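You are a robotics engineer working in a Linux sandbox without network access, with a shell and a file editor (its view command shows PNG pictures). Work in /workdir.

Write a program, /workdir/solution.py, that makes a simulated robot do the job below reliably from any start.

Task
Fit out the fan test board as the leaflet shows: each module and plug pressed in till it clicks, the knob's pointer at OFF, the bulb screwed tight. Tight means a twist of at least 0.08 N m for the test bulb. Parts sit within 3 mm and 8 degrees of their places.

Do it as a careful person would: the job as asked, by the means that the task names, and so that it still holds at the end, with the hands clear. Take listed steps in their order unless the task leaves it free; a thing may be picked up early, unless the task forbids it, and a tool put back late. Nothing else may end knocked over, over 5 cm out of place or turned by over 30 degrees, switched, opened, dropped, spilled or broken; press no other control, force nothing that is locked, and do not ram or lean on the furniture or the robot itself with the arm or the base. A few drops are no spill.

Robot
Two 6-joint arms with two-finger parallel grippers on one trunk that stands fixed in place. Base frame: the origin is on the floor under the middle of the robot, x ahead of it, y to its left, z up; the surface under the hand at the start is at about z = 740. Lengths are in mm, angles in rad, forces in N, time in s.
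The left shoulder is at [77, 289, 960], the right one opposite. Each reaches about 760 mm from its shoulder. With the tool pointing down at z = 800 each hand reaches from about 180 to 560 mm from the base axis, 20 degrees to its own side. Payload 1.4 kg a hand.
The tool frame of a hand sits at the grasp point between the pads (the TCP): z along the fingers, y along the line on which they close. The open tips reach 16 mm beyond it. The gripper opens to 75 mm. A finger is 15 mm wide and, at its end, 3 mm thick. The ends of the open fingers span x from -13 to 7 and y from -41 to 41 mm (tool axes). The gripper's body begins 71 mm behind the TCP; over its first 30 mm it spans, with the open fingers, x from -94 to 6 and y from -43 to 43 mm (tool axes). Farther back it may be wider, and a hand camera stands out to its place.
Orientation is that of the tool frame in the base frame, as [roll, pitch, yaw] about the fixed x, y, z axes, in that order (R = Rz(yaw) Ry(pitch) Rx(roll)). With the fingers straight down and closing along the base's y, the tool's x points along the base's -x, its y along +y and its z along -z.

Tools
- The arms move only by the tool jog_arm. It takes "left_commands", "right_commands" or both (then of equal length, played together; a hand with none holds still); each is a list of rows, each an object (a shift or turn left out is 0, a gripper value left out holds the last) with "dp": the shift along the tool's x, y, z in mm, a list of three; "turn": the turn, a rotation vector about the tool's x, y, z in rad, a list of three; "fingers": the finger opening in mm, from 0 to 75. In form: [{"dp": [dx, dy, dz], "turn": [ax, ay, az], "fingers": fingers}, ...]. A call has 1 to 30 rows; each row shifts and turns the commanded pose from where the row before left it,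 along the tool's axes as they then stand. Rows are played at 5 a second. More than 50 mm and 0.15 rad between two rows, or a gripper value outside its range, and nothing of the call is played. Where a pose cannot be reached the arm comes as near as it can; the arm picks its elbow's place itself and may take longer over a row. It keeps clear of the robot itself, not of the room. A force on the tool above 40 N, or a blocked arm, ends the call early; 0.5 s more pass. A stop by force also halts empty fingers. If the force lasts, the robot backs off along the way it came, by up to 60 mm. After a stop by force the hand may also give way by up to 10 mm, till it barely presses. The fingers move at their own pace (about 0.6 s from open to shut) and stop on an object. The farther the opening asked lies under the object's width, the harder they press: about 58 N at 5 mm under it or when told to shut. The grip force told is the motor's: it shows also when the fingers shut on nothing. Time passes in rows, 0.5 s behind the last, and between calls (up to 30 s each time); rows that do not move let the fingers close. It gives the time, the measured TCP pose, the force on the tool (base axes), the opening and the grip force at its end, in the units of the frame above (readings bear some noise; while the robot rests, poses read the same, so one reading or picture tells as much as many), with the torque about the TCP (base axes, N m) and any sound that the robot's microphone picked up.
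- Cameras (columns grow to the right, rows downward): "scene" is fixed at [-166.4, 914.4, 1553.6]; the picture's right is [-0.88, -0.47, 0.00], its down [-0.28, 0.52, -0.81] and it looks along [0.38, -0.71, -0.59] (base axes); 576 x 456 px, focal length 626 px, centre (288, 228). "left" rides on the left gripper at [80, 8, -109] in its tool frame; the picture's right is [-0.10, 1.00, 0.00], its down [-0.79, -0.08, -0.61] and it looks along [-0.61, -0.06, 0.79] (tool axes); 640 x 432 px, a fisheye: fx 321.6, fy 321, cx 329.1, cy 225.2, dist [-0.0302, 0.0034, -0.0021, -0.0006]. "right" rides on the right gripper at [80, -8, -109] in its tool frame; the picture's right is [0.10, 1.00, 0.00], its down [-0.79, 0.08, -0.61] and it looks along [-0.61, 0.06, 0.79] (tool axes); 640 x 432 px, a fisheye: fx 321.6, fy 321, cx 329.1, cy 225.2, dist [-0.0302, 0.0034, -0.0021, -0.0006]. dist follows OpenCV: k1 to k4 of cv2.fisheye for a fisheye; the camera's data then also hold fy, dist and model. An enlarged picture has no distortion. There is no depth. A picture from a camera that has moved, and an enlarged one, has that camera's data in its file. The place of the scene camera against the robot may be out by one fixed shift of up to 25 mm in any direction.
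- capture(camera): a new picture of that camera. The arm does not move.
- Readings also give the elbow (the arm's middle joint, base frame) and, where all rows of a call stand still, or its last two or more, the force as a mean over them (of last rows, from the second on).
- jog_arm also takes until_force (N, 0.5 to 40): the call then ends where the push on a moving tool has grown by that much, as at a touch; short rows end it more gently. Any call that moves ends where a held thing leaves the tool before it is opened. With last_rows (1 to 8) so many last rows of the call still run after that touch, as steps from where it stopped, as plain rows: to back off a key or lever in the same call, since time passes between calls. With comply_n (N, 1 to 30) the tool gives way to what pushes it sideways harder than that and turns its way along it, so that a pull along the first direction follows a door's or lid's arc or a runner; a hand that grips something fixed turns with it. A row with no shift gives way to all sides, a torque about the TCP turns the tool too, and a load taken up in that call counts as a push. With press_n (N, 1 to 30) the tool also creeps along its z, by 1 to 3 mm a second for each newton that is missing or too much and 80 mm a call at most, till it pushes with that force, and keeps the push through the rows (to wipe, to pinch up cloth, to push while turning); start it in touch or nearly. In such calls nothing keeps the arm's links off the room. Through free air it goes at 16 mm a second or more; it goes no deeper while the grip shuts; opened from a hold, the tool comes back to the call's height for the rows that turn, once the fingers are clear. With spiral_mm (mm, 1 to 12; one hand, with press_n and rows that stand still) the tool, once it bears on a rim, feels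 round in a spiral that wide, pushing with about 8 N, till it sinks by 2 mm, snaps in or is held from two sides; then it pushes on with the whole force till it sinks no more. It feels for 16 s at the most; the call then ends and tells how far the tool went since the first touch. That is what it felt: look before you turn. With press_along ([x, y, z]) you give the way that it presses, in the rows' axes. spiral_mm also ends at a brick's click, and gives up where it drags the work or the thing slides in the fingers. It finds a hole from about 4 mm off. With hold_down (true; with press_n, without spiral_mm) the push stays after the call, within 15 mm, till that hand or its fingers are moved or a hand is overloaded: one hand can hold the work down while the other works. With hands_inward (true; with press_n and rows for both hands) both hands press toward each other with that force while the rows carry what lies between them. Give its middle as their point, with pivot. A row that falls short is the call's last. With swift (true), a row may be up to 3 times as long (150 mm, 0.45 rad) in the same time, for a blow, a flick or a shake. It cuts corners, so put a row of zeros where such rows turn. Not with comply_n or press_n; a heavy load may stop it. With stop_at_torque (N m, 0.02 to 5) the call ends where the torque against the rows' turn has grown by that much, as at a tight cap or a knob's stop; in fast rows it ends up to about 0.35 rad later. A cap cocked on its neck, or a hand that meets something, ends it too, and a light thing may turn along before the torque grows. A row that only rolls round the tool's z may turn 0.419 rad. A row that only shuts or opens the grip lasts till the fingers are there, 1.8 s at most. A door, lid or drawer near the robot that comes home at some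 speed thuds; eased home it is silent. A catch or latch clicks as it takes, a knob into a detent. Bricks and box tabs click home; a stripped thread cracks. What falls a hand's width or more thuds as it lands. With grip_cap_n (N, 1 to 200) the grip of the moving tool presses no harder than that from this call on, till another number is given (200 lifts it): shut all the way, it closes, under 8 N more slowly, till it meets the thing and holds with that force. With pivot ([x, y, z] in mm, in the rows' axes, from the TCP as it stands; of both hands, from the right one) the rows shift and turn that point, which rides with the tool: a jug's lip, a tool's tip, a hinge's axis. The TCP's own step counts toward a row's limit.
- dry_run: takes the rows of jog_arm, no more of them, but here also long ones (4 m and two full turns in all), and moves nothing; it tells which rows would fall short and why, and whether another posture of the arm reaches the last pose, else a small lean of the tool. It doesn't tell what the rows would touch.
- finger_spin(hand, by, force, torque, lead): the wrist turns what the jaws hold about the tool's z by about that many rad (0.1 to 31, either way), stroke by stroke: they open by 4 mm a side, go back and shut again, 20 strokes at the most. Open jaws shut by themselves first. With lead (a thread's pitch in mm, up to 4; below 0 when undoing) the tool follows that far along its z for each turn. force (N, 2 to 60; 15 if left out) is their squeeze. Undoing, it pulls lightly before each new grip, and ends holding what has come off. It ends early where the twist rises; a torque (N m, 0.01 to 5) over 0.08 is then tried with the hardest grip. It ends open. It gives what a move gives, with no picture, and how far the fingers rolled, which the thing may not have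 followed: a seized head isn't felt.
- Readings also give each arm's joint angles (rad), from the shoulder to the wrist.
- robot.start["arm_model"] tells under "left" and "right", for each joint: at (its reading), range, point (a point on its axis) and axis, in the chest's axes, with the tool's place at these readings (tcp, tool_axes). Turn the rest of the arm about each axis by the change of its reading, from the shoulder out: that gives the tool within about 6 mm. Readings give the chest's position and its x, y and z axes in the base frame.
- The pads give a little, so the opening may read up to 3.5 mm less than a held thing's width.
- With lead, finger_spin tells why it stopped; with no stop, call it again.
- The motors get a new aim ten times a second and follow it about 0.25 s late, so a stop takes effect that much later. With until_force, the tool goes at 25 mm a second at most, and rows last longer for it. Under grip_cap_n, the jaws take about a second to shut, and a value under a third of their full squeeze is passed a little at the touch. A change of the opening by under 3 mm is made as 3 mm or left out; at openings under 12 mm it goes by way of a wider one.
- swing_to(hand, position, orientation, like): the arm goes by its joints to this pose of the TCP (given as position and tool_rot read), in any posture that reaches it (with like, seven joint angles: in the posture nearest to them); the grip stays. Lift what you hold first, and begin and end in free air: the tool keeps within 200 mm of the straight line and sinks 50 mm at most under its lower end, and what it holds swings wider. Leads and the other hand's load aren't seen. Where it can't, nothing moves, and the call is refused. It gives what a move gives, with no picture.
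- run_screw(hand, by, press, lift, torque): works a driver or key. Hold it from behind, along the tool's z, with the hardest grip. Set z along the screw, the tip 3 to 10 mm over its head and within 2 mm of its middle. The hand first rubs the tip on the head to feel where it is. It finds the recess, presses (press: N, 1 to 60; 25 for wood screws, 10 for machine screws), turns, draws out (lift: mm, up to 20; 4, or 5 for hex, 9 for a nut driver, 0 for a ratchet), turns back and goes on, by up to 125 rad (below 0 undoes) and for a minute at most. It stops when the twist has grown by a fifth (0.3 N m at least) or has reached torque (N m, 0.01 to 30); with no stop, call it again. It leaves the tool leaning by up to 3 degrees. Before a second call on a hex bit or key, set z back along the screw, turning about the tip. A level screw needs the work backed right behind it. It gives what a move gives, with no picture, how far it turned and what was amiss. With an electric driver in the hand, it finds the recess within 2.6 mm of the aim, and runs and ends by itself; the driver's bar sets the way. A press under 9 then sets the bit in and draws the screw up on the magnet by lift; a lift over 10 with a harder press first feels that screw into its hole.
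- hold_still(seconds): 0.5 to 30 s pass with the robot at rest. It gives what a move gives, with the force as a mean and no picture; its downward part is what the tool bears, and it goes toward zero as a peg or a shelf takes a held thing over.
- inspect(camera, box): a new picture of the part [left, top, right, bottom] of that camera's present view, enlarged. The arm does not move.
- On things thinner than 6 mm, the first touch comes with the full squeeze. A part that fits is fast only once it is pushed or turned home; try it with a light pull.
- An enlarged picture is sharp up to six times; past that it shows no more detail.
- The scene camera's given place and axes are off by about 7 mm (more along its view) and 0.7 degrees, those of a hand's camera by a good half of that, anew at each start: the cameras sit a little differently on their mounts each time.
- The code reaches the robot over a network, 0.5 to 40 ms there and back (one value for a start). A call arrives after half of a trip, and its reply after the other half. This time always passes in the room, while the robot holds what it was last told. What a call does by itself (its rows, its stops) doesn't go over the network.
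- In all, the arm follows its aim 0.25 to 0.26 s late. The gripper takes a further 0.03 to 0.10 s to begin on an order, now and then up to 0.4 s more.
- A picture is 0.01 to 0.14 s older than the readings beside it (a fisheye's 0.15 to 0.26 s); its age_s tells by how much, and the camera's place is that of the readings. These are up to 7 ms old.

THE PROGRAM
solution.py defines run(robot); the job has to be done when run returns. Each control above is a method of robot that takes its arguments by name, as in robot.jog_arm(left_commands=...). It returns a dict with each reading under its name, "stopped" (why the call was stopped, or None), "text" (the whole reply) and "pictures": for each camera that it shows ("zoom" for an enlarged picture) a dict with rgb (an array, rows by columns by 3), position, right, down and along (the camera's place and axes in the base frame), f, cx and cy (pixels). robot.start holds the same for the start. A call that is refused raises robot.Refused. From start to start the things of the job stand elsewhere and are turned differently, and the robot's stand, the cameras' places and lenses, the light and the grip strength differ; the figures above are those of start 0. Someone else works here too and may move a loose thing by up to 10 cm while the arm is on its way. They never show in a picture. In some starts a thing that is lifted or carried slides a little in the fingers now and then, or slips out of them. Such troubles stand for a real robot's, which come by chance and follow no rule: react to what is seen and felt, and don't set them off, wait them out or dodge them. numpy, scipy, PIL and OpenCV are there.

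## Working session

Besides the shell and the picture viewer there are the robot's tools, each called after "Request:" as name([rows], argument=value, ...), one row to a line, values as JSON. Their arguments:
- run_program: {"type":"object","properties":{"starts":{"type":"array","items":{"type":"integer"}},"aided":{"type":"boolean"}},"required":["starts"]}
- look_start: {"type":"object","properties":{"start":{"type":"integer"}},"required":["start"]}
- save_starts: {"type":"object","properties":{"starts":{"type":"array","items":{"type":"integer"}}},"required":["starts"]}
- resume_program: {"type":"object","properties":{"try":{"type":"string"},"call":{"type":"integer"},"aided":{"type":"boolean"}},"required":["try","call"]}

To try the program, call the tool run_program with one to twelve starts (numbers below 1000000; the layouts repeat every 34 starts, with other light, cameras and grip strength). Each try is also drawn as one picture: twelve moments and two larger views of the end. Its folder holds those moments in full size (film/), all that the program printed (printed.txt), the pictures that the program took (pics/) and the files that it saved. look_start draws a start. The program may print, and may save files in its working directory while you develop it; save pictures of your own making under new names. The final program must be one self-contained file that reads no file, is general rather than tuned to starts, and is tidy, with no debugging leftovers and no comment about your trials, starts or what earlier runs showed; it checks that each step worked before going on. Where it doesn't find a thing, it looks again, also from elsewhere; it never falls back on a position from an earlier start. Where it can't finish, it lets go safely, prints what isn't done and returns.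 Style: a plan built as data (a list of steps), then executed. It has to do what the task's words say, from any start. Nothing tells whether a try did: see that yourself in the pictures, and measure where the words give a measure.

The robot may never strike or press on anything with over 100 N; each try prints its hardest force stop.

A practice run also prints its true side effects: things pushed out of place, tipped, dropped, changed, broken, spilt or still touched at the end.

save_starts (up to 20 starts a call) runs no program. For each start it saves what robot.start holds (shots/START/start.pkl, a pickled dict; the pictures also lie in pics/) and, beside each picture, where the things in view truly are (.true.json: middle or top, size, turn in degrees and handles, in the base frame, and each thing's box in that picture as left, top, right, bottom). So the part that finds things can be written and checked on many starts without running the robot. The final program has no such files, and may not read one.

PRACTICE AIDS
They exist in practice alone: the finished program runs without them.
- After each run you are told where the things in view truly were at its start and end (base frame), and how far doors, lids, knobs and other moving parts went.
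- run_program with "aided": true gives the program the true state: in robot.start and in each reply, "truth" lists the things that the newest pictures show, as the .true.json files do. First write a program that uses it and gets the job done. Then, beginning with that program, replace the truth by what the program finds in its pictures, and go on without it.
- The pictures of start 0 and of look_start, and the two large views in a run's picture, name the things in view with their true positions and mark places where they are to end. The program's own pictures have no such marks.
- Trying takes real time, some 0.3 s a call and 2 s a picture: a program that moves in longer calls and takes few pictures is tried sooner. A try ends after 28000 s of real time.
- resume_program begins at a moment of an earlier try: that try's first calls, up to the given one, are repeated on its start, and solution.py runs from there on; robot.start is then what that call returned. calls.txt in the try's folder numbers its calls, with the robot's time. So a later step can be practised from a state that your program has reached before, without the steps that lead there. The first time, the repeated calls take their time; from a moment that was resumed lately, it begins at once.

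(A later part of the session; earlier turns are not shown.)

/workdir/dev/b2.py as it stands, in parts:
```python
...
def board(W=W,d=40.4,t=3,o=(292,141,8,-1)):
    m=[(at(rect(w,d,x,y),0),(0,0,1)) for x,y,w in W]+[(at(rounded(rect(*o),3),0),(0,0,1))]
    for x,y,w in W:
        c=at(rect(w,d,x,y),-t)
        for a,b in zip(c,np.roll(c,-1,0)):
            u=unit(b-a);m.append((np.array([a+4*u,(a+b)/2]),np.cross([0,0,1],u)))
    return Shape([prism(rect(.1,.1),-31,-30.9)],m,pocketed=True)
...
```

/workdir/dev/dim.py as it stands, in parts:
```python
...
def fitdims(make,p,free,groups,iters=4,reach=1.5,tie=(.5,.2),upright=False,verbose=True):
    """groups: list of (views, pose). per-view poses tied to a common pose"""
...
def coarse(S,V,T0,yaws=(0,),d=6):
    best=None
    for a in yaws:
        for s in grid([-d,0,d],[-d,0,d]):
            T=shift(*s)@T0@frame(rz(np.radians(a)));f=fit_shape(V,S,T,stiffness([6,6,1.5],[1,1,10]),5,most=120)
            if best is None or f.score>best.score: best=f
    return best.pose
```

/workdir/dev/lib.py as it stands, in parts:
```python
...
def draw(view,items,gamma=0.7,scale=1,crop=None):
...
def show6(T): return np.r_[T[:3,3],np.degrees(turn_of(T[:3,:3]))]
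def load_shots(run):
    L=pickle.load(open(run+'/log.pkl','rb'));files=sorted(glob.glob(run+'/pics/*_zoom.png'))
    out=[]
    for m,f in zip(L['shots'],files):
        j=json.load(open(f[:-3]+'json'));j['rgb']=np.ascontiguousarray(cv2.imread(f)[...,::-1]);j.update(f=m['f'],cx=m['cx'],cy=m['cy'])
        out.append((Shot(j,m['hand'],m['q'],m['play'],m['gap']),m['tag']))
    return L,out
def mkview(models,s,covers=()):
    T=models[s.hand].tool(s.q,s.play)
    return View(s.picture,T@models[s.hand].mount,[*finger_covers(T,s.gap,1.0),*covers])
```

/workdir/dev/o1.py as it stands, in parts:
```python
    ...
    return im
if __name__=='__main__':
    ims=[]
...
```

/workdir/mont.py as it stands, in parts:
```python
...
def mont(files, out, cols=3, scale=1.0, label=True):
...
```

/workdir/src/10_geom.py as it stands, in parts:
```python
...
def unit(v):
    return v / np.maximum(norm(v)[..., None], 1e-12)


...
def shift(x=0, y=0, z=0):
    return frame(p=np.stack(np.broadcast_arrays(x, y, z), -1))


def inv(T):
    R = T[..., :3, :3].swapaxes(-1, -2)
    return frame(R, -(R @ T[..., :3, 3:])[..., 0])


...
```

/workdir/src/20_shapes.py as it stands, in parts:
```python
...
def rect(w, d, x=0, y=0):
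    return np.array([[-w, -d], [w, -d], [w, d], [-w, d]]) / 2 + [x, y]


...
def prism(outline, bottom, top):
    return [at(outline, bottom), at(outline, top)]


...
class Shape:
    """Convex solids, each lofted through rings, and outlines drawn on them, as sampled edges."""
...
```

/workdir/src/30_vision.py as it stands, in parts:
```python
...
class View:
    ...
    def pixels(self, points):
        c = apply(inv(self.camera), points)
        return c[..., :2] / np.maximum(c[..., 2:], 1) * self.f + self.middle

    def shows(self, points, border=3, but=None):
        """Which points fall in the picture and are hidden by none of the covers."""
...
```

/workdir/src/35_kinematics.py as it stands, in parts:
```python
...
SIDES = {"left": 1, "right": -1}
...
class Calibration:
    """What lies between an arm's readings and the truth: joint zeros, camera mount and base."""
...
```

Request:
run_program(starts=[0,1,5,6,7,8,9,10,12,14,15,18])

```text
start 0: the program ran to its end; ended at 160 s after 81 calls; force stops 0; side effects: none; picture: runs/011_start0/film.png
truly, at the start (base frame, mm): bulb holder middle [396.0, 208.0, 763.0], turned 97.0 degrees; capacitor socket middle [493.0, 232.0, 753.0], turned -9.0 degrees; two-pin socket middle [273.0, -26.0, 753.0], turned 34.0 degrees; three-pin socket middle [431.0, 306.0, 753.0], turned -176.0 degrees; main switch middle [283.0, -263.0, 755.0], turned 77.0 degrees; fuse base middle [336.0, 344.0, 753.0], turned 127.0 degrees; pilot lamp middle [325.0, -97.0, 756.0], turned 121.0 degrees; rocker switch middle [257.0, 113.0, 755.0], turned -120.0 degrees; rocker switch middle [338.0, -16.0, 755.0], turned -3.0 degrees; rocker switch middle [488.0, -434.0, 755.0], turned -154.0 degrees; fan regulator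 middle [331.0, 275.0, 759.0], turned 83.0 degrees; test bulb middle [576.0, -79.0, 776.0], turned 157.0 degrees; fuse carrier middle [373.0, 53.0, 749.0], turned 16.0 degrees; regulator knob middle [384.0, -45.0, 749.0], turned 88.0 degrees; test capacitor middle [566.0, 36.0, 752.0], turned -28.0 degrees; test capacitor middle [416.0, -320.0, 766.0], turned 1.0 degrees
truly, at the end (base frame, mm): bulb holder middle [396.0, 208.0, 763.0], turned 97.0 degrees; capacitor socket middle [493.0, 232.0, 753.0], turned -9.0 degrees; two-pin socket middle [273.0, -26.0, 753.0], turned 34.0 degrees; three-pin socket middle [431.0, 306.0, 753.0], turned -176.0 degrees; main switch middle [283.0, -263.0, 755.0], turned 77.0 degrees; fuse base middle [336.0, 344.0, 753.0], turned 127.0 degrees; pilot lamp middle [325.0, -97.0, 756.0], turned 121.0 degrees; rocker switch middle [257.0, 113.0, 755.0], turned -120.0 degrees; rocker switch middle [338.0, -16.0, 755.0], turned -3.0 degrees; rocker switch middle [488.0, -434.0, 755.0], turned -154.0 degrees; fan regulator middle [331.0, 275.0, 759.0], turned 83.0 degrees; test bulb middle [576.0, -79.0, 776.0], turned 157.0 degrees; fuse carrier middle [373.0, 53.0, 749.0], turned 16.0 degrees; regulator knob middle [384.0, -45.0, 749.0], turned 88.0 degrees; test capacitor middle [566.0, 36.0, 752.0], turned -28.0 degrees; test capacitor middle [416.0, -320.0, 766.0], turned 1.0 degrees
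board 0.8549137879426435 [471.  32. 780.]
18 rms [0.66 0.45 0.38] [0.13 0.1  0.11] [477.9  24.4 780. ] -90.5
cpu 4.06991021

start 1: the program ran to its end; ended at 147 s after 80 calls; force stops 0; side effects: none; picture: runs/011_start1/film.png
truly, at the start (base frame, mm): bulb holder middle [709.0, 269.0, 763.0], turned -21.0 degrees; capacitor socket middle [557.0, 278.0, 753.0], turned 36.0 degrees; two-pin socket middle [699.0, -317.0, 753.0], turned 110.0 degrees; three-pin socket middle [340.0, 216.0, 753.0], turned 19.0 degrees; main switch middle [324.0, -228.0, 755.0], turned 33.0 degrees; fuse base middle [623.0, 13.0, 753.0], turned -11.0 degrees; pilot lamp middle [318.0, -337.0, 756.0], turned -16.0 degrees; rocker switch middle [390.0, 63.0, 755.0], turned 33.0 degrees; rocker switch middle [355.0, -83.0, 755.0], turned 26.0 degrees; rocker switch middle [405.0, -16.0, 755.0], turned 74.0 degrees; fan regulator middle [463.0, 202.0, 759.0], turned -142.0 degrees; test bulb middle [407.0, -327.0, 776.0], turned 172.0 degrees; fuse carrier middle [462.0, -211.0, 749.0], turned -160.0 degrees; regulator knob middle [400.0, -389.0, 749.0], turned 113.0 degrees; test capacitor middle [367.0, -191.0, 752.0], turned 29.0 degrees; test capacitor middle [387.0, -132.0, 752.0], turned -119.0 degrees
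truly, at the end (base frame, mm): bulb holder middle [709.0, 269.0, 763.0], turned -21.0 degrees; capacitor socket middle [557.0, 278.0, 753.0], turned 36.0 degrees; two-pin socket middle [699.0, -317.0, 753.0], turned 110.0 degrees; three-pin socket middle [340.0, 216.0, 753.0], turned 19.0 degrees; main switch middle [324.0, -228.0, 755.0], turned 33.0 degrees; fuse base middle [623.0, 13.0, 753.0], turned -11.0 degrees; pilot lamp middle [318.0, -337.0, 756.0], turned -16.0 degrees; rocker switch middle [390.0, 63.0, 755.0], turned 33.0 degrees; rocker switch middle [355.0, -83.0, 755.0], turned 26.0 degrees; rocker switch middle [405.0, -16.0, 755.0], turned 74.0 degrees; fan regulator middle [463.0, 202.0, 759.0], turned -142.0 degrees; test bulb middle [407.0, -327.0, 776.0], turned 172.0 degrees; fuse carrier middle [462.0, -211.0, 749.0], turned -160.0 degrees; regulator knob middle [400.0, -389.0, 749.0], turned 113.0 degrees; test capacitor middle [367.0, -191.0, 752.0], turned 29.0 degrees; test capacitor middle [387.0, -132.0, 752.0], turned -119.0 degrees
board 0.8597439571403023 [535. -25. 780.]
18 rms [0.6  0.49 0.59] [0.18 0.1  0.11] [517.9 -26.7 780. ] -90.5
cpu 3.880514392

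start 5: the program ran to its end; ended at 148 s after 80 calls; force stops 0; side effects: none; picture: runs/011_start5/film.png
truly, at the start (base frame, mm): bulb holder middle [599.0, 363.0, 763.0], turned 89.0 degrees; capacitor socket middle [511.0, 313.0, 753.0], turned 151.0 degrees; two-pin socket middle [296.0, -181.0, 753.0], turned 17.0 degrees; three-pin socket middle [263.0, 228.0, 753.0], turned -118.0 degrees; main switch middle [312.0, -18.0, 755.0], turned -44.0 degrees; fuse base middle [333.0, -118.0, 753.0], turned 75.0 degrees; pilot lamp middle [309.0, 95.0, 756.0], turned -117.0 degrees; rocker switch middle [318.0, 159.0, 755.0], turned 78.0 degrees; rocker switch middle [383.0, -43.0, 755.0], turned 4.0 degrees; rocker switch middle [239.0, 127.0, 755.0], turned -169.0 degrees; fan regulator middle [367.0, 316.0, 759.0], turned 52.0 degrees; test bulb middle [615.0, -211.0, 759.0], turned 84.0 degrees; fuse carrier middle [293.0, -258.0, 749.0], turned 116.0 degrees; regulator knob middle [269.0, -329.0, 749.0], turned 123.0 degrees; test capacitor middle [447.0, -350.0, 752.0], turned -77.0 degrees; test capacitor middle [249.0, -42.0, 752.0], turned -34.0 degrees
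truly, at the end (base frame, mm): bulb holder middle [599.0, 363.0, 763.0], turned 89.0 degrees; capacitor socket middle [511.0, 313.0, 753.0], turned 151.0 degrees; two-pin socket middle [296.0, -181.0, 753.0], turned 17.0 degrees; three-pin socket middle [263.0, 228.0, 753.0], turned -118.0 degrees; main switch middle [312.0, -18.0, 755.0], turned -44.0 degrees; fuse base middle [333.0, -118.0, 753.0], turned 75.0 degrees; pilot lamp middle [309.0, 95.0, 756.0], turned -117.0 degrees; rocker switch middle [318.0, 159.0, 755.0], turned 78.0 degrees; rocker switch middle [383.0, -43.0, 755.0], turned 4.0 degrees; rocker switch middle [239.0, 127.0, 755.0], turned -169.0 degrees; fan regulator middle [367.0, 316.0, 759.0], turned 52.0 degrees; test bulb middle [615.0, -211.0, 759.0], turned 84.0 degrees; fuse carrier middle [293.0, -258.0, 749.0], turned 116.0 degrees; regulator knob middle [269.0, -329.0, 749.0], turned 123.0 degrees; test capacitor middle [447.0, -350.0, 752.0], turned -77.0 degrees; test capacitor middle [249.0, -42.0, 752.0], turned -34.0 degrees
board 0.860024397357487 [492.  64. 780.]
poor left 0.4204026199667053 0.9916666666666667
poor left 0.2571471780402308 0.945
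poor right 0.37693638165883264 0.9883333333333333
poor right 0.33537778415778347 0.9883333333333333
14 rms [0.75 0.95 1.11] [0.18 0.14 0.1 ] [459.7  76.6 780. ] -89.7
cpu 3.931666714

start 6: the program ran to its end; ended at 151 s after 82 calls; force stops 0; side effects: none; picture: runs/011_start6/film.png
truly, at the start (base frame, mm): bulb holder middle [748.0, 223.0, 763.0], turned 111.0 degrees; capacitor socket middle [565.0, 182.0, 753.0], turned 76.0 degrees; two-pin socket middle [322.0, 41.0, 753.0], turned 84.0 degrees; three-pin socket middle [304.0, 222.0, 753.0], turned -98.0 degrees; main switch middle [351.0, 110.0, 755.0], turned 84.0 degrees; fuse base middle [278.0, -83.0, 753.0], turned -107.0 degrees; pilot lamp middle [292.0, -149.0, 756.0], turned -149.0 degrees; rocker switch middle [356.0, -130.0, 755.0], turned -19.0 degrees; rocker switch middle [285.0, 147.0, 755.0], turned 120.0 degrees; rocker switch middle [371.0, -243.0, 755.0], turned -2.0 degrees; fan regulator middle [386.0, 209.0, 759.0], turned -165.0 degrees; test bulb middle [520.0, -201.0, 776.0], turned -28.0 degrees; fuse carrier middle [274.0, -291.0, 749.0], turned -105.0 degrees; regulator knob middle [518.0, -450.0, 749.0], turned -106.0 degrees; test capacitor middle [574.0, -109.0, 752.0], turned 122.0 degrees; test capacitor middle [319.0, -245.0, 752.0], turned -45.0 degrees
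truly, at the end (base frame, mm): bulb holder middle [748.0, 223.0, 763.0], turned 111.0 degrees; capacitor socket middle [565.0, 182.0, 753.0], turned 76.0 degrees; two-pin socket middle [322.0, 41.0, 753.0], turned 84.0 degrees; three-pin socket middle [304.0, 222.0, 753.0], turned -98.0 degrees; main switch middle [351.0, 110.0, 755.0], turned 84.0 degrees; fuse base middle [278.0, -83.0, 753.0], turned -107.0 degrees; pilot lamp middle [292.0, -149.0, 756.0], turned -149.0 degrees; rocker switch middle [356.0, -130.0, 755.0], turned -19.0 degrees; rocker switch middle [285.0, 147.0, 755.0], turned 120.0 degrees; rocker switch middle [371.0, -243.0, 755.0], turned -2.0 degrees; fan regulator middle [386.0, 209.0, 759.0], turned -165.0 degrees; test bulb middle [520.0, -201.0, 776.0], turned -28.0 degrees; fuse carrier middle [274.0, -291.0, 749.0], turned -105.0 degrees; regulator knob middle [518.0, -450.0, 749.0], turned -106.0 degrees; test capacitor middle [574.0, -109.0, 752.0], turned 122.0 degrees; test capacitor middle [319.0, -245.0, 752.0], turned -45.0 degrees
board 0.831146123202059 [477. -18. 780.]
18 rms [0.53 0.4  0.41] [0.13 0.09 0.09] [480.1 -17.3 780. ] -89.6
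cpu 3.990756546

start 7: the program ran to its end; ended at 149 s after 80 calls; force stops 0; side effects: none; picture: runs/011_start7/film.png
truly, at the start (base frame, mm): bulb holder middle [549.0, 327.0, 763.0], turned -41.0 degrees; capacitor socket middle [426.0, 20.0, 753.0], turned 22.0 degrees; two-pin socket middle [484.0, -425.0, 753.0], turned 82.0 degrees; three-pin socket middle [455.0, 166.0, 753.0], turned 175.0 degrees; main switch middle [424.0, -81.0, 755.0], turned -13.0 degrees; fuse base middle [411.0, 304.0, 753.0], turned 33.0 degrees; pilot lamp middle [440.0, -347.0, 756.0], turned 10.0 degrees; rocker switch middle [384.0, -159.0, 755.0], turned -177.0 degrees; rocker switch middle [376.0, 117.0, 755.0], turned 140.0 degrees; rocker switch middle [360.0, -287.0, 755.0], turned -68.0 degrees; fan regulator middle [377.0, 234.0, 759.0], turned -4.0 degrees; test bulb middle [639.0, -306.0, 782.0], turned -86.0 degrees; fuse carrier middle [331.0, -30.0, 749.0], turned -11.0 degrees; regulator knob middle [452.0, -208.0, 749.0], turned -23.0 degrees; test capacitor middle [412.0, -224.0, 752.0], turned -69.0 degrees; test capacitor middle [681.0, -14.0, 752.0], turned 80.0 degrees
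truly, at the end (base frame, mm): bulb holder middle [549.0, 327.0, 763.0], turned -41.0 degrees; capacitor socket middle [426.0, 20.0, 753.0], turned 22.0 degrees; two-pin socket middle [484.0, -425.0, 753.0], turned 82.0 degrees; three-pin socket middle [455.0, 166.0, 753.0], turned 175.0 degrees; main switch middle [424.0, -81.0, 755.0], turned -13.0 degrees; fuse base middle [411.0, 304.0, 753.0], turned 33.0 degrees; pilot lamp middle [440.0, -347.0, 756.0], turned 10.0 degrees; rocker switch middle [384.0, -159.0, 755.0], turned -177.0 degrees; rocker switch middle [376.0, 117.0, 755.0], turned 140.0 degrees; rocker switch middle [360.0, -287.0, 755.0], turned -68.0 degrees; fan regulator middle [377.0, 234.0, 759.0], turned -4.0 degrees; test bulb middle [639.0, -306.0, 782.0], turned -86.0 degrees; fuse carrier middle [331.0, -30.0, 749.0], turned -11.0 degrees; regulator knob middle [452.0, -208.0, 749.0], turned -23.0 degrees; test capacitor middle [412.0, -224.0, 752.0], turned -69.0 degrees; test capacitor middle [681.0, -14.0, 752.0], turned 80.0 degrees
board 0.8679002888453123 [574.  18. 780.]
18 rms [0.39 0.36 0.25] [0.06 0.1  0.06] [576.9  34.1 780. ] -89.1
cpu 3.903928717

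start 8: the program ran to its end; ended at 149 s after 80 calls; force stops 0; side effects: none; picture: runs/011_start8/film.png
truly, at the start (base frame, mm): bulb holder middle [456.0, 224.0, 763.0], turned 103.0 degrees; capacitor socket middle [357.0, 203.0, 753.0], turned -102.0 degrees; two-pin socket middle [277.0, -361.0, 753.0], turned 97.0 degrees; three-pin socket middle [286.0, 327.0, 753.0], turned -37.0 degrees; main switch middle [372.0, 90.0, 755.0], turned -26.0 degrees; fuse base middle [558.0, 245.0, 753.0], turned 1.0 degrees; pilot lamp middle [253.0, -69.0, 756.0], turned -62.0 degrees; rocker switch middle [281.0, 36.0, 755.0], turned -87.0 degrees; rocker switch middle [343.0, -125.0, 755.0], turned 53.0 degrees; rocker switch middle [363.0, 18.0, 755.0], turned -167.0 degrees; fan regulator middle [361.0, 300.0, 759.0], turned -8.0 degrees; test bulb middle [517.0, -287.0, 782.0], turned -87.0 degrees; fuse carrier middle [579.0, 65.0, 749.0], turned -169.0 degrees; regulator knob middle [298.0, -15.0, 749.0], turned 157.0 degrees; test capacitor middle [372.0, -329.0, 752.0], turned -165.0 degrees; test capacitor middle [534.0, -349.0, 752.0], turned 118.0 degrees
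truly, at the end (base frame, mm): bulb holder middle [456.0, 224.0, 763.0], turned 103.0 degrees; capacitor socket middle [357.0, 203.0, 753.0], turned -102.0 degrees; two-pin socket middle [277.0, -361.0, 753.0], turned 97.0 degrees; three-pin socket middle [286.0, 327.0, 753.0], turned -37.0 degrees; main switch middle [372.0, 90.0, 755.0], turned -26.0 degrees; fuse base middle [558.0, 245.0, 753.0], turned 1.0 degrees; pilot lamp middle [253.0, -69.0, 756.0], turned -62.0 degrees; rocker switch middle [281.0, 36.0, 755.0], turned -87.0 degrees; rocker switch middle [343.0, -125.0, 755.0], turned 53.0 degrees; rocker switch middle [363.0, 18.0, 755.0], turned -167.0 degrees; fan regulator middle [361.0, 300.0, 759.0], turned -8.0 degrees; test bulb middle [517.0, -287.0, 782.0], turned -87.0 degrees; fuse carrier middle [579.0, 65.0, 749.0], turned -169.0 degrees; regulator knob middle [298.0, -15.0, 749.0], turned 157.0 degrees; test capacitor middle [372.0, -329.0, 752.0], turned -165.0 degrees; test capacitor middle [534.0, -349.0, 752.0], turned 118.0 degrees
board 0.8603525643995713 [484.  30. 780.]
18 rms [0.75 0.56 0.25] [0.15 0.11 0.08] [476.1  29.7 780. ] -90.0
cpu 4.011616376

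start 9: the program ran to its end; ended at 150 s after 80 calls; force stops 0; side effects: none; picture: runs/011_start9/film.png
truly, at the start (base frame, mm): bulb holder middle [568.0, 291.0, 763.0], turned -77.0 degrees; capacitor socket middle [578.0, 198.0, 753.0], turned -74.0 degrees; two-pin socket middle [319.0, 51.0, 753.0], turned -114.0 degrees; three-pin socket middle [478.0, 389.0, 753.0], turned 9.0 degrees; main switch middle [327.0, 227.0, 755.0], turned -73.0 degrees; fuse base middle [273.0, 368.0, 753.0], turned 35.0 degrees; pilot lamp middle [271.0, -318.0, 756.0], turned -163.0 degrees; rocker switch middle [275.0, 153.0, 755.0], turned -63.0 degrees; rocker switch middle [569.0, 15.0, 755.0], turned 18.0 degrees; rocker switch middle [352.0, -95.0, 755.0], turned 98.0 degrees; fan regulator middle [370.0, 289.0, 759.0], turned -175.0 degrees; test bulb middle [620.0, -205.0, 776.0], turned -43.0 degrees; fuse carrier middle [372.0, -322.0, 749.0], turned -115.0 degrees; regulator knob middle [536.0, -368.0, 749.0], turned -20.0 degrees; test capacitor middle [489.0, -266.0, 752.0], turned 156.0 degrees; test capacitor middle [389.0, -266.0, 752.0], turned -162.0 degrees
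truly, at the end (base frame, mm): bulb holder middle [568.0, 291.0, 763.0], turned -77.0 degrees; capacitor socket middle [578.0, 198.0, 753.0], turned -74.0 degrees; two-pin socket middle [319.0, 51.0, 753.0], turned -114.0 degrees; three-pin socket middle [478.0, 389.0, 753.0], turned 9.0 degrees; main switch middle [327.0, 227.0, 755.0], turned -73.0 degrees; fuse base middle [273.0, 368.0, 753.0], turned 35.0 degrees; pilot lamp middle [271.0, -318.0, 756.0], turned -163.0 degrees; rocker switch middle [275.0, 153.0, 755.0], turned -63.0 degrees; rocker switch middle [569.0, 15.0, 755.0], turned 18.0 degrees; rocker switch middle [352.0, -95.0, 755.0], turned 98.0 degrees; fan regulator middle [370.0, 289.0, 759.0], turned -175.0 degrees; test bulb middle [620.0, -205.0, 776.0], turned -43.0 degrees; fuse carrier middle [372.0, -322.0, 749.0], turned -115.0 degrees; regulator knob middle [536.0, -368.0, 749.0], turned -20.0 degrees; test capacitor middle [489.0, -266.0, 752.0], turned 156.0 degrees; test capacitor middle [389.0, -266.0, 752.0], turned -162.0 degrees
board 0.844398467191033 [490.  83. 780.]
18 rms [0.52 0.74 0.6 ] [0.19 0.09 0.09] [476.   82.8 780. ] -89.0
cpu 3.897980733

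start 10: the program ran to its end; ended at 150 s after 80 calls; force stops 0; side effects: none; picture: runs/011_start10/film.png
truly, at the start (base frame, mm): bulb holder middle [605.0, 245.0, 763.0], turned -123.0 degrees; capacitor socket middle [453.0, 310.0, 753.0], turned 166.0 degrees; two-pin socket middle [424.0, 72.0, 753.0], turned 114.0 degrees; three-pin socket middle [547.0, 342.0, 753.0], turned -142.0 degrees; main switch middle [414.0, 145.0, 755.0], turned -7.0 degrees; fuse base middle [323.0, -65.0, 753.0], turned 6.0 degrees; pilot lamp middle [388.0, -97.0, 756.0], turned -69.0 degrees; rocker switch middle [324.0, 148.0, 755.0], turned -52.0 degrees; rocker switch middle [397.0, -159.0, 755.0], turned 141.0 degrees; rocker switch middle [364.0, 82.0, 755.0], turned -9.0 degrees; fan regulator middle [362.0, 286.0, 759.0], turned 91.0 degrees; test bulb middle [592.0, -272.0, 782.0], turned -91.0 degrees; fuse carrier middle [522.0, -365.0, 749.0], turned -1.0 degrees; regulator knob middle [311.0, -146.0, 749.0], turned -51.0 degrees; test capacitor middle [405.0, -53.0, 752.0], turned 55.0 degrees; test capacitor middle [460.0, -372.0, 752.0], turned -77.0 degrees
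truly, at the end (base frame, mm): bulb holder middle [605.0, 245.0, 763.0], turned -123.0 degrees; capacitor socket middle [453.0, 310.0, 753.0], turned 166.0 degrees; two-pin socket middle [424.0, 72.0, 753.0], turned 114.0 degrees; three-pin socket middle [547.0, 342.0, 753.0], turned -142.0 degrees; main switch middle [414.0, 145.0, 755.0], turned -7.0 degrees; fuse base middle [323.0, -65.0, 753.0], turned 6.0 degrees; pilot lamp middle [388.0, -97.0, 756.0], turned -69.0 degrees; rocker switch middle [324.0, 148.0, 755.0], turned -52.0 degrees; rocker switch middle [397.0, -159.0, 755.0], turned 141.0 degrees; rocker switch middle [364.0, 82.0, 755.0], turned -9.0 degrees; fan regulator middle [362.0, 286.0, 759.0], turned 91.0 degrees; test bulb middle [592.0, -272.0, 782.0], turned -91.0 degrees; fuse carrier middle [522.0, -365.0, 749.0], turned -1.0 degrees; regulator knob middle [311.0, -146.0, 749.0], turned -51.0 degrees; test capacitor middle [405.0, -53.0, 752.0], turned 55.0 degrees; test capacitor middle [460.0, -372.0, 752.0], turned -77.0 degrees
board 0.8698448826428891 [525.  67. 780.]
18 rms [0.62 0.45 0.36] [0.14 0.13 0.09] [523.8  84.8 780. ] -89.4
cpu 3.862443232

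start 12: the program ran to its end; ended at 149 s after 80 calls; force stops 0; side effects: none; picture: runs/011_start12/film.png
truly, at the start (base frame, mm): bulb holder middle [602.0, 218.0, 763.0], turned -66.0 degrees; capacitor socket middle [477.0, 164.0, 753.0], turned 43.0 degrees; two-pin socket middle [344.0, -160.0, 753.0], turned 176.0 degrees; three-pin socket middle [491.0, 253.0, 753.0], turned -60.0 degrees; main switch middle [367.0, -26.0, 755.0], turned -97.0 degrees; fuse base middle [292.0, 162.0, 753.0], turned -95.0 degrees; pilot lamp middle [359.0, -84.0, 756.0], turned -39.0 degrees; rocker switch middle [412.0, -149.0, 755.0], turned -98.0 degrees; rocker switch middle [369.0, 222.0, 755.0], turned -94.0 degrees; rocker switch middle [638.0, -158.0, 755.0], turned 156.0 degrees; fan regulator middle [360.0, 93.0, 759.0], turned 65.0 degrees; test bulb middle [608.0, -431.0, 776.0], turned -143.0 degrees; fuse carrier middle [533.0, -417.0, 749.0], turned 34.0 degrees; regulator knob middle [413.0, -364.0, 749.0], turned 107.0 degrees; test capacitor middle [308.0, -178.0, 752.0], turned 20.0 degrees; test capacitor middle [403.0, -211.0, 752.0], turned -1.0 degrees
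truly, at the end (base frame, mm): bulb holder middle [602.0, 218.0, 763.0], turned -66.0 degrees; capacitor socket middle [477.0, 164.0, 753.0], turned 43.0 degrees; two-pin socket middle [344.0, -160.0, 753.0], turned 176.0 degrees; three-pin socket middle [491.0, 253.0, 753.0], turned -60.0 degrees; main switch middle [367.0, -26.0, 755.0], turned -97.0 degrees; fuse base middle [292.0, 162.0, 753.0], turned -95.0 degrees; pilot lamp middle [359.0, -84.0, 756.0], turned -39.0 degrees; rocker switch middle [412.0, -149.0, 755.0], turned -98.0 degrees; rocker switch middle [369.0, 222.0, 755.0], turned -94.0 degrees; rocker switch middle [638.0, -158.0, 755.0], turned 156.0 degrees; fan regulator middle [360.0, 93.0, 759.0], turned 65.0 degrees; test bulb middle [608.0, -431.0, 776.0], turned -143.0 degrees; fuse carrier middle [533.0, -417.0, 749.0], turned 34.0 degrees; regulator knob middle [413.0, -364.0, 749.0], turned 107.0 degrees; test capacitor middle [308.0, -178.0, 752.0], turned 20.0 degrees; test capacitor middle [403.0, -211.0, 752.0], turned -1.0 degrees
board 0.8488783623191262 [545. -18. 780.]
18 rms [0.51 0.34 0.55] [0.1  0.1  0.07] [521.4 -18.8 780. ] -89.4
cpu 3.854496528

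start 14: the program crashed; ended at 102 s after 59 calls; force stops 0; side effects: none; picture: runs/011_start14/film.png
truly, at the start (base frame, mm): bulb holder middle [574.0, 347.0, 763.0], turned 31.0 degrees; capacitor socket middle [467.0, 292.0, 753.0], turned -169.0 degrees; two-pin socket middle [360.0, 85.0, 753.0], turned -52.0 degrees; three-pin socket middle [437.0, 384.0, 753.0], turned -157.0 degrees; main switch middle [408.0, 175.0, 755.0], turned 57.0 degrees; fuse base middle [380.0, 300.0, 753.0], turned -117.0 degrees; pilot lamp middle [521.0, -353.0, 756.0], turned 133.0 degrees; rocker switch middle [670.0, 189.0, 755.0], turned -156.0 degrees; rocker switch middle [442.0, -6.0, 755.0], turned 153.0 degrees; rocker switch middle [423.0, -87.0, 755.0], turned -158.0 degrees; fan regulator middle [438.0, 96.0, 759.0], turned -176.0 degrees; test bulb middle [777.0, -190.0, 776.0], turned -133.0 degrees; fuse carrier middle [483.0, -234.0, 749.0], turned 113.0 degrees; regulator knob middle [428.0, -239.0, 749.0], turned 126.0 degrees; test capacitor middle [565.0, -315.0, 752.0], turned -87.0 degrees; test capacitor middle [418.0, -198.0, 752.0], turned 175.0 degrees
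truly, at the end (base frame, mm): bulb holder middle [574.0, 347.0, 763.0], turned 31.0 degrees; capacitor socket middle [467.0, 292.0, 753.0], turned -169.0 degrees; two-pin socket middle [360.0, 85.0, 753.0], turned -52.0 degrees; three-pin socket middle [437.0, 384.0, 753.0], turned -157.0 degrees; main switch middle [408.0, 175.0, 755.0], turned 57.0 degrees; fuse base middle [380.0, 300.0, 753.0], turned -117.0 degrees; pilot lamp middle [521.0, -353.0, 756.0], turned 133.0 degrees; rocker switch middle [670.0, 189.0, 755.0], turned -156.0 degrees; rocker switch middle [442.0, -6.0, 755.0], turned 153.0 degrees; rocker switch middle [423.0, -87.0, 755.0], turned -158.0 degrees; fan regulator middle [438.0, 96.0, 759.0], turned -176.0 degrees; test bulb middle [777.0, -190.0, 776.0], turned -133.0 degrees; fuse carrier middle [483.0, -234.0, 749.0], turned 113.0 degrees; regulator knob middle [428.0, -239.0, 749.0], turned 126.0 degrees; test capacitor middle [565.0, -315.0, 752.0], turned -87.0 degrees; test capacitor middle [418.0, -198.0, 752.0], turned 175.0 degrees
board 0.8708739462570905 [583.  76. 780.]
18 rms [0.5  0.43 0.42] [0.12 0.09 0.09] [579.8  93.  780. ] -88.1
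cpu 3.414940581
Traceback (most recent call last):
  File "solution.py", line 916, in run
    cell=prepare(robot);survey(cell)
                        ~~~~~~^^^^^^
  File "solution.py", line 912, in survey
    cell.park(arm)
    ~~~~~~~~~^^^^^
  File "solution.py", line 827, in park
    home = arm.reach(pointing([255, 300 * arm.side + 30 * (arm.side > 0), 1020], 0, 0.1))
  File "solution.py", line 667, in reach
    raise Trouble("out of reach")
<run_path>.Trouble: out of reach

start 15: the program ran to its end; ended at 148 s after 80 calls; force stops 0; side effects: none; picture: runs/011_start15/film.png
truly, at the start (base frame, mm): bulb holder middle [475.0, 221.0, 763.0], turned 5.0 degrees; capacitor socket middle [544.0, 327.0, 753.0], turned -149.0 degrees; two-pin socket middle [740.0, -322.0, 753.0], turned 55.0 degrees; three-pin socket middle [599.0, 242.0, 753.0], turned 106.0 degrees; main switch middle [421.0, -196.0, 755.0], turned -26.0 degrees; fuse base middle [375.0, 206.0, 753.0], turned -77.0 degrees; pilot lamp middle [680.0, 16.0, 756.0], turned 80.0 degrees; rocker switch middle [407.0, -99.0, 755.0], turned 137.0 degrees; rocker switch middle [678.0, 165.0, 755.0], turned -29.0 degrees; rocker switch middle [462.0, -288.0, 755.0], turned 102.0 degrees; fan regulator middle [370.0, 108.0, 759.0], turned -70.0 degrees; test bulb middle [729.0, -248.0, 776.0], turned 134.0 degrees; fuse carrier middle [450.0, -18.0, 749.0], turned 172.0 degrees; regulator knob middle [657.0, -413.0, 749.0], turned -41.0 degrees; test capacitor middle [692.0, -127.0, 752.0], turned 120.0 degrees; test capacitor middle [361.0, -81.0, 752.0], turned 148.0 degrees
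truly, at the end (base frame, mm): bulb holder middle [475.0, 221.0, 763.0], turned 5.0 degrees; capacitor socket middle [544.0, 327.0, 753.0], turned -149.0 degrees; two-pin socket middle [740.0, -322.0, 753.0], turned 55.0 degrees; three-pin socket middle [599.0, 242.0, 753.0], turned 106.0 degrees; main switch middle [421.0, -196.0, 755.0], turned -26.0 degrees; fuse base middle [375.0, 206.0, 753.0], turned -77.0 degrees; pilot lamp middle [680.0, 16.0, 756.0], turned 80.0 degrees; rocker switch middle [407.0, -99.0, 755.0], turned 137.0 degrees; rocker switch middle [678.0, 165.0, 755.0], turned -29.0 degrees; rocker switch middle [462.0, -288.0, 755.0], turned 102.0 degrees; fan regulator middle [370.0, 108.0, 759.0], turned -70.0 degrees; test bulb middle [729.0, -248.0, 776.0], turned 134.0 degrees; fuse carrier middle [450.0, -18.0, 749.0], turned 172.0 degrees; regulator knob middle [657.0, -413.0, 749.0], turned -41.0 degrees; test capacitor middle [692.0, -127.0, 752.0], turned 120.0 degrees; test capacitor middle [361.0, -81.0, 752.0], turned 148.0 degrees
board 0.8525508243897475 [581.  29. 780.]
18 rms [0.62 0.48 0.49] [0.13 0.12 0.09] [577.6  28.9 780. ] -90.0
cpu 3.813567672

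start 18: the program ran to its end; ended at 147 s after 81 calls; force stops 0; side effects: none; picture: runs/011_start18/film.png
truly, at the start (base frame, mm): bulb holder middle [449.0, 303.0, 763.0], turned -23.0 degrees; capacitor socket middle [647.0, 294.0, 753.0], turned -118.0 degrees; two-pin socket middle [335.0, 35.0, 753.0], turned -65.0 degrees; three-pin socket middle [351.0, 191.0, 753.0], turned -168.0 degrees; main switch middle [345.0, 95.0, 755.0], turned 114.0 degrees; fuse base middle [546.0, 304.0, 753.0], turned 144.0 degrees; pilot lamp middle [584.0, -8.0, 756.0], turned 165.0 degrees; rocker switch middle [486.0, 228.0, 755.0], turned 138.0 degrees; rocker switch middle [272.0, 72.0, 755.0], turned 164.0 degrees; rocker switch middle [415.0, 196.0, 755.0], turned 18.0 degrees; fan regulator middle [296.0, 308.0, 759.0], turned 117.0 degrees; test bulb middle [518.0, -407.0, 759.0], turned 171.0 degrees; fuse carrier middle [324.0, -173.0, 749.0], turned -155.0 degrees; regulator knob middle [343.0, -323.0, 749.0], turned 77.0 degrees; test capacitor middle [261.0, -249.0, 752.0], turned 18.0 degrees; test capacitor middle [339.0, -24.0, 752.0], turned 169.0 degrees
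truly, at the end (base frame, mm): bulb holder middle [449.0, 303.0, 763.0], turned -23.0 degrees; capacitor socket middle [647.0, 294.0, 753.0], turned -118.0 degrees; two-pin socket middle [335.0, 35.0, 753.0], turned -65.0 degrees; three-pin socket middle [351.0, 191.0, 753.0], turned -168.0 degrees; main switch middle [345.0, 95.0, 755.0], turned 114.0 degrees; fuse base middle [546.0, 304.0, 753.0], turned 144.0 degrees; pilot lamp middle [584.0, -8.0, 756.0], turned 165.0 degrees; rocker switch middle [486.0, 228.0, 755.0], turned 138.0 degrees; rocker switch middle [272.0, 72.0, 755.0], turned 164.0 degrees; rocker switch middle [415.0, 196.0, 755.0], turned 18.0 degrees; fan regulator middle [296.0, 308.0, 759.0], turned 117.0 degrees; test bulb middle [518.0, -407.0, 759.0], turned 171.0 degrees; fuse carrier middle [324.0, -173.0, 749.0], turned -155.0 degrees; regulator knob middle [343.0, -323.0, 749.0], turned 77.0 degrees; test capacitor middle [261.0, -249.0, 752.0], turned 18.0 degrees; test capacitor middle [339.0, -24.0, 752.0], turned 169.0 degrees
board 0.8437418845322898 [472.  39. 780.]
poor right 0.3890677562244151 0.9683333333333334
17 rms [0.63 0.52 0.35] [0.18 0.08 0.1 ] [473.8   6.8 780. ] -92.6
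cpu 3.996302918
```

```bash
cd /workdir; python3 - <<'E'
from dev.lib import *
L,S=load_shots('runs/011_start6')
print([(s.picture['rgb'].shape[:2],round(s.picture['f'])) for s,t in S if t=='survey'])
mont([cv2.resize(s.picture['rgb'][...,::-1],None,fx=.36,fy=.36,interpolation=cv2.INTER_AREA) for s,t in S if t=='survey'],'tmp/s1.png',5)
E
```

```text
[((640, 640), 567), ((640, 640), 569), ((640, 640), 520), ((640, 640), 526), ((640, 640), 566), ((640, 640), 566), ((640, 640), 557), ((640, 640), 562), ((640, 640), 534), ((640, 640), 563), ((640, 640), 538), ((640, 640), 526), ((640, 640), 519), ((640, 640), 554), ((640, 640), 661), ((640, 640), 569), ((640, 640), 561), ((640, 640), 535)]
```

View /workdir/tmp/s1.png

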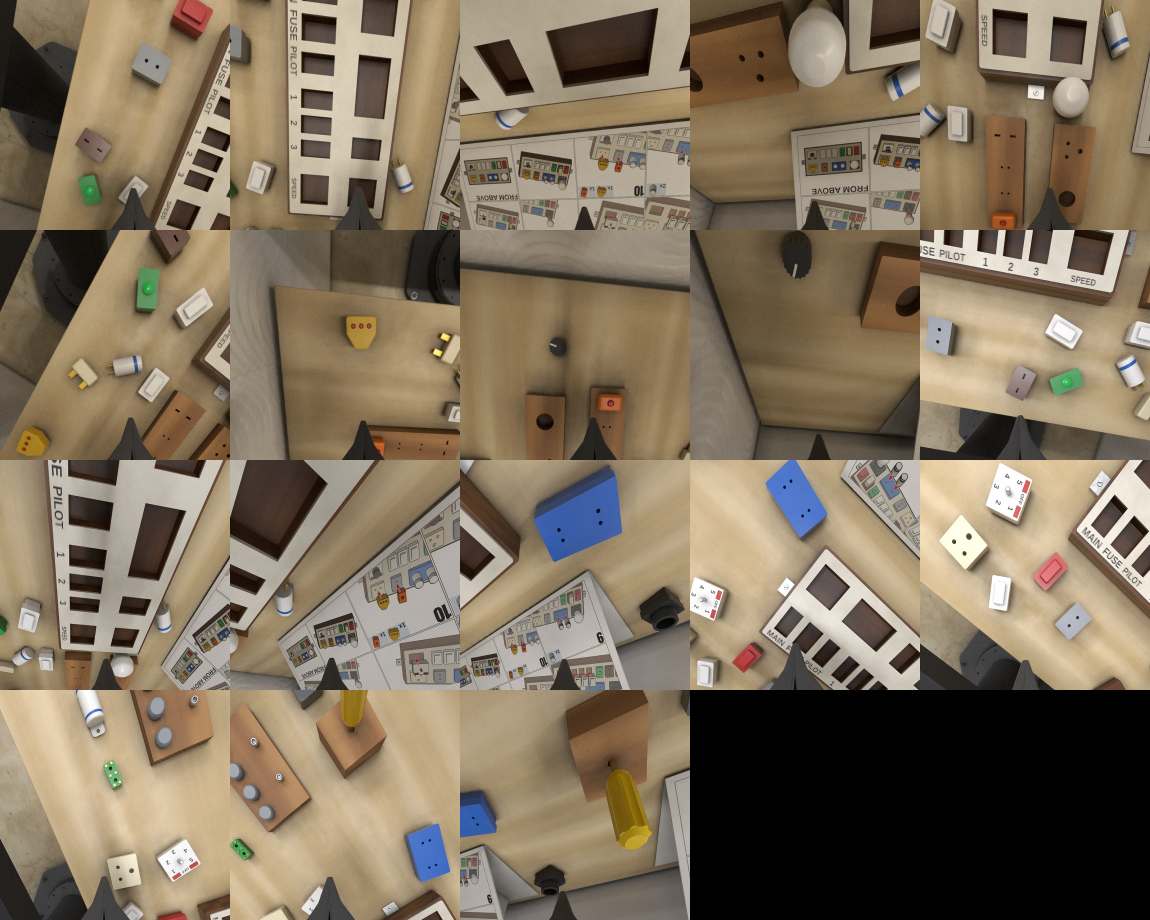

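```bash
cd /workdir; sed -n 1,45p dev/dim.py; cat > dev/o2.py <<'E'
from dev.lib import *
import sys
def load(k,run='011'):
    L,S=load_shots(f'runs/{run}_start{k}');models={h:Calibration(SIDES[h],L['errors'][h]) for h in SIDES}
    return L,[mkview(models,s) for s,t in S if t=='survey'],[mkview(models,s) for s,t in S if t=='cal'],S
def mosaic(views,board,z,low=(-300,-560),high=(380,560),step=1.4):
    X,Y=np.meshgrid(np.arange(high[0],low[0],-step),np.arange(high[1],low[1],-step),indexing='ij')
    P=np.stack([X+board[0,3],Y+board[1,3],np.full_like(X,z)],-1);best=np.zeros(X.shape);im=np.zeros(X.shape+(3,),np.uint8)
    for v in views:
        uv=v.pixels(P).astype(np.float32);w=unit(v.camera[:3,3]-P)[...,2]*((uv>1)&(uv<v.size-2)).all(-1)
        r=cv2.remap(v.rgb,uv,None,cv2.INTER_LINEAR);m=w>best;im[m]=r[m];best[m]=w[m]
    im=np.ascontiguousarray(im[...,::-1])
    for y in range(-500,600,100):
        u=int((high[1]-y)/step);cv2.line(im,(u,0),(u,im.shape[0]),(0,255,255),1);cv2.putText(im,str(y),(u+2,12),0,.35,(0,255,255))
    for x in range(-200,400,100):
        u=int((high[0]-x)/step);cv2.line(im,(0,u),(im.shape[1],u),(0,255,255),1);cv2.putText(im,str(x),(2,u-2),0,.35,(0,255,255))
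    return im
if __name__=='__main__':
    ims=[]
    for k in (0,9,12,18):
        L,V,C,S=load(k);ims.append(mosaic(V,L['board'],740))
    mont(ims,'tmp/o2.png',2)
E
python3 -m dev.o2
```

```text
from p1 import *
import lib
src=open('/workdir/src/20_shapes.py').read().replace("count = np.ceil(length / spacing + 0.013).astype(int)","count = np.ceil(length / spacing + 0.013).astype(int) if FIX[0] is None else FIX[0]; self.count=count")
FIX=[None];exec(src)
def fitdims(make,p,free,groups,iters=4,reach=1.5,tie=(.5,.2),upright=False,verbose=True):
    """groups: list of (views, pose). per-view poses tied to a common pose"""
    p=dict(p);poses=[[T.copy() for v in V] for V,T in groups];common=[T.copy() for V,T in groups]
    for it in range(iters):
        span=max(reach*.6**it,.35)
        FIX[0]=None;S=make(**p);FIX[0]=S.count;D=[(make(**{**p,k:p[k]+.01}).points-S.points)/.01 for k in free];FIX[0]=None
        nv=sum(len(V) for V,_ in groups);n=len(free)+6*nv+6*len(groups);rows=[];o=len(free);Pm=np.zeros((n,n));Pb=np.zeros(n)
        Pm[:o,:o]=np.eye(o)/1.5**2
        for g,(V,_) in enumerate(groups):
            oc=len(free)+6*nv+6*g;Pm[oc:oc+6,oc:oc+6]+=stiffness(20,[.05,.05,20] if upright else 20)
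            for k,v in enumerate(V):
                T=poses[g][k];idx,_=v.edges(S,T,900)
                W=stiffness(*tie);e=twist_of(inv(common[g])@T);G=np.zeros((6,n));G[:,o:o+6]=np.eye(6);G[:,oc:oc+6]=-np.eye(6);Pm+=G.T@W@G;Pb-=G.T@W@e
                if len(idx)>8:
                    uv,nr,J=v.lines(S,T,idx);sc=v.f/np.linalg.norm(T[:3,3]-v.camera[:3,3]);px=max(span*sc,2.2)
                    A=np.zeros((len(idx),n));A[:,o:o+6]=J
                    for j,d in enumerate(D): A[:,j]=(J[:,:3]*d[idx]).sum(1)
                    rows.append((A,*v.crossings(uv,nr,px*1.3),px/2))
                o+=6
        x=np.zeros(n)
        for _ in range(8):
            H=Pm.copy();b=Pb.copy();hits=[]
            for A,off,st,sg in rows:
                w=st*np.exp(-.5*((off-(A@x)[:,None])/sg)**2);t=w.sum(1);goal=(w*off).sum(1)/(t+1e-9);wt=t/(t+.2)/(4*sg**2)
                H+=A.T@(A*wt[:,None]);b+=A.T@(goal*wt);hits.append(w.max(1).mean())
            x=np.linalg.solve(H,b)
        for j,k in enumerate(free): p[k]+=x[j]
        o=len(free)
        for g,(V,_) in enumerate(groups):
            oc=len(free)+6*nv+6*g;common[g]=common[g]@twist(x[oc:oc+6])
            for k in range(len(V)): poses[g][k]=poses[g][k]@twist(x[o:o+6]);o+=6
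    sd=np.sqrt(np.diag(np.linalg.inv(H)))
    if verbose: print(' '.join('%s=%.2f(%.2f)'%(k,p[k],sd[j]) for j,k in enumerate(free)),np.array(hits),show6(common[0]))
    return p,make(**p),poses
def coarse(S,V,T0,yaws=(0,),d=6):
    best=None
    for a in yaws:
        for s in grid([-d,0,d],[-d,0,d]):
            T=shift(*s)@T0@frame(rz(np.radians(a)));f=fit_shape(V,S,T,stiffness([6,6,1.5],[1,1,10]),5,most=120)
            if best is None or f.score>best.score: best=f
    return best.pose
```

View /workdir/tmp/o2.png

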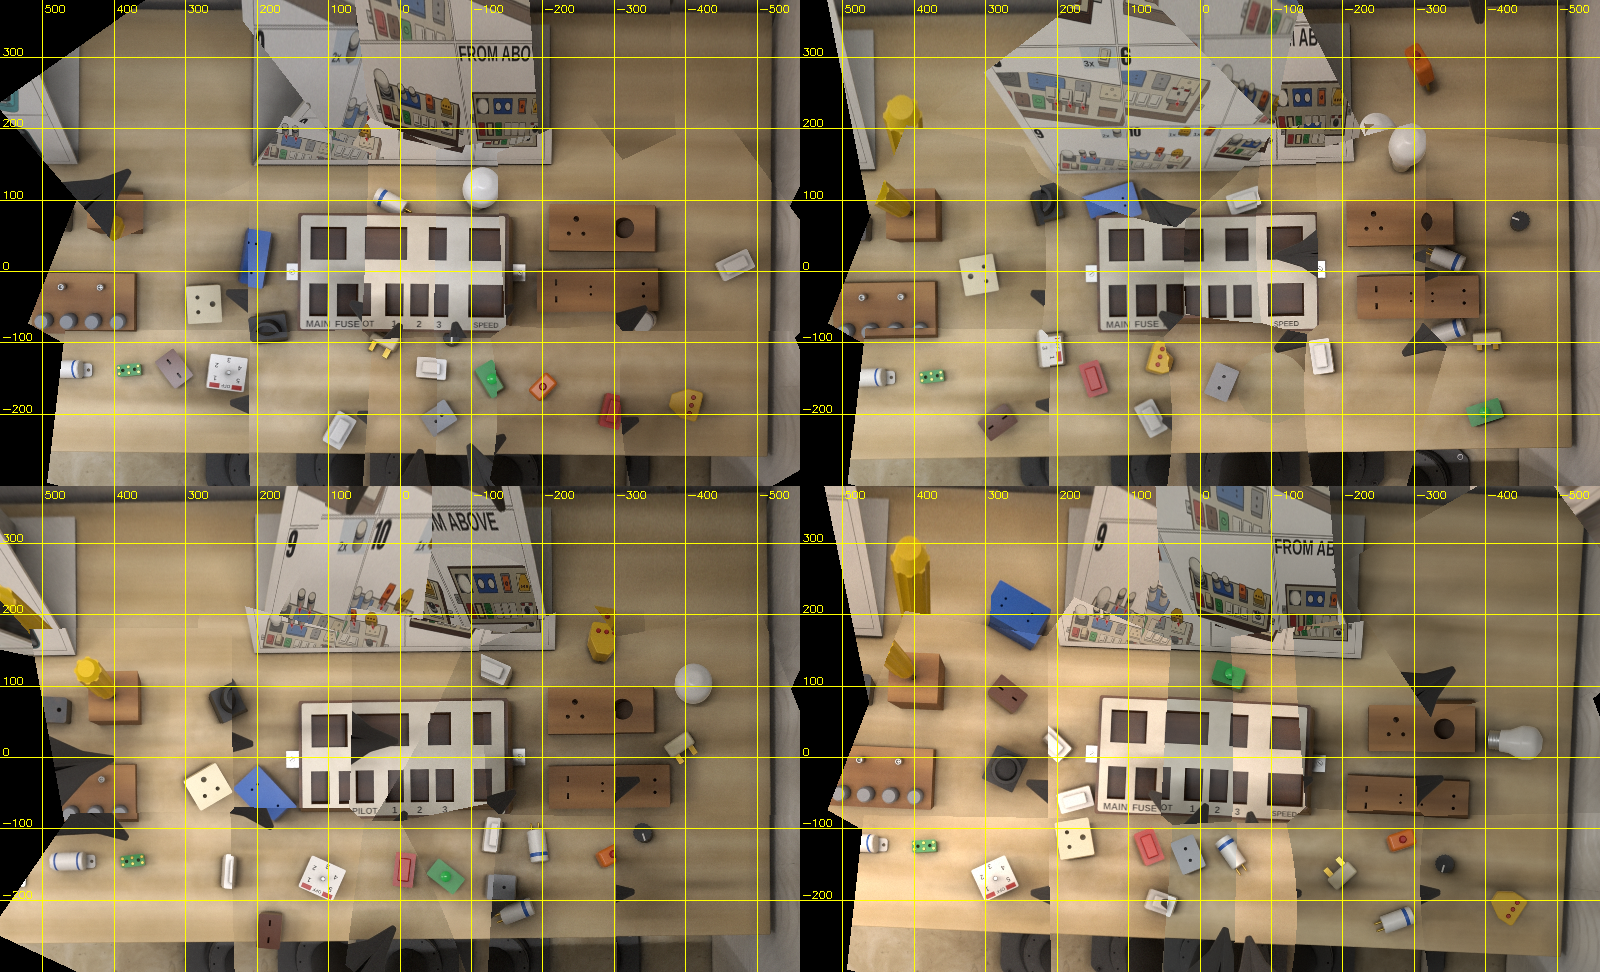

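```bash
cd /workdir; sed -i '1,2c from dev.lib import *' dev/dim.py; cat > dev/o3.py <<'E'
from dev.dim import *
from dev.o2 import load
def box(w,d,h): return Shape([prism(rect(w,d),0,h)],spacing=4)
def seeing(V,T,n=3):
    V=[v for v in V if v.shows(T[None,:3,3],40)[0]];return sorted(V,key=lambda v:-unit(v.camera[:3,3]-T[:3,3])[2])[:n]
ims=[]
for k,A,B in [(0,(278,-28),(283,60)),(12,(291,-40),(280,63))]:
    L,V,C,S=load(k);b=L['board']@shift(z=-40)
    for name,c,p in [('A',A,dict(w=168,d=50,h=16)),('B',B,dict(w=145,d=58,h=22)),('blk',(-387,72),dict(w=55,d=55,h=45))]:
        T=b@shift(*c);W=seeing(V,T,4);T=coarse(box(**p),W,T,d=8)
        p,Sx,P=fitdims(box,p,['w','d','h'],[(W,T)],iters=6,reach=8,upright=True,verbose=False,tie=(.3,.1))
        print(k,name,{a:round(x,1) for a,x in p.items()},show6(inv(b)@P[0][0]),len(W))
        ims+=[draw(v,[(Sx,t)],crop=330) for v,t in list(zip(W,P[0]))[:2]]
mont(ims,'tmp/o3.png',4)
E
python3 -m dev.o3
```

```text
0 A {'w': np.float64(167.4), 'd': np.float64(55.0), 'h': np.float64(24.1)} [278.87 -21.08  -0.28   0.61  -0.53   1.07] 3
0 B {'w': np.float64(151.0), 'd': np.float64(59.6), 'h': np.float64(21.6)} [282.99  61.57   1.47   4.01  -0.08  -0.12] 3
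0 blk {'w': np.float64(60.0), 'd': np.float64(60.0), 'h': np.float64(45.3)} [-391.13   79.38    0.97    0.11   -0.41    0.01] 2
12 A {'w': np.float64(165.8), 'd': np.float64(54.9), 'h': np.float64(22.2)} [293.2  -40.87   3.49  -1.23  -0.27  -0.14] 3
12 B {'w': np.float64(150.6), 'd': np.float64(59.2), 'h': np.float64(28.9)} [282.22  61.06  -4.55   3.31   0.31   0.  ] 3
12 blk {'w': np.float64(60.5), 'd': np.float64(60.6), 'h': np.float64(47.4)} [-392.44   80.85   -4.69    0.65   -0.32   -0.04] 2
```

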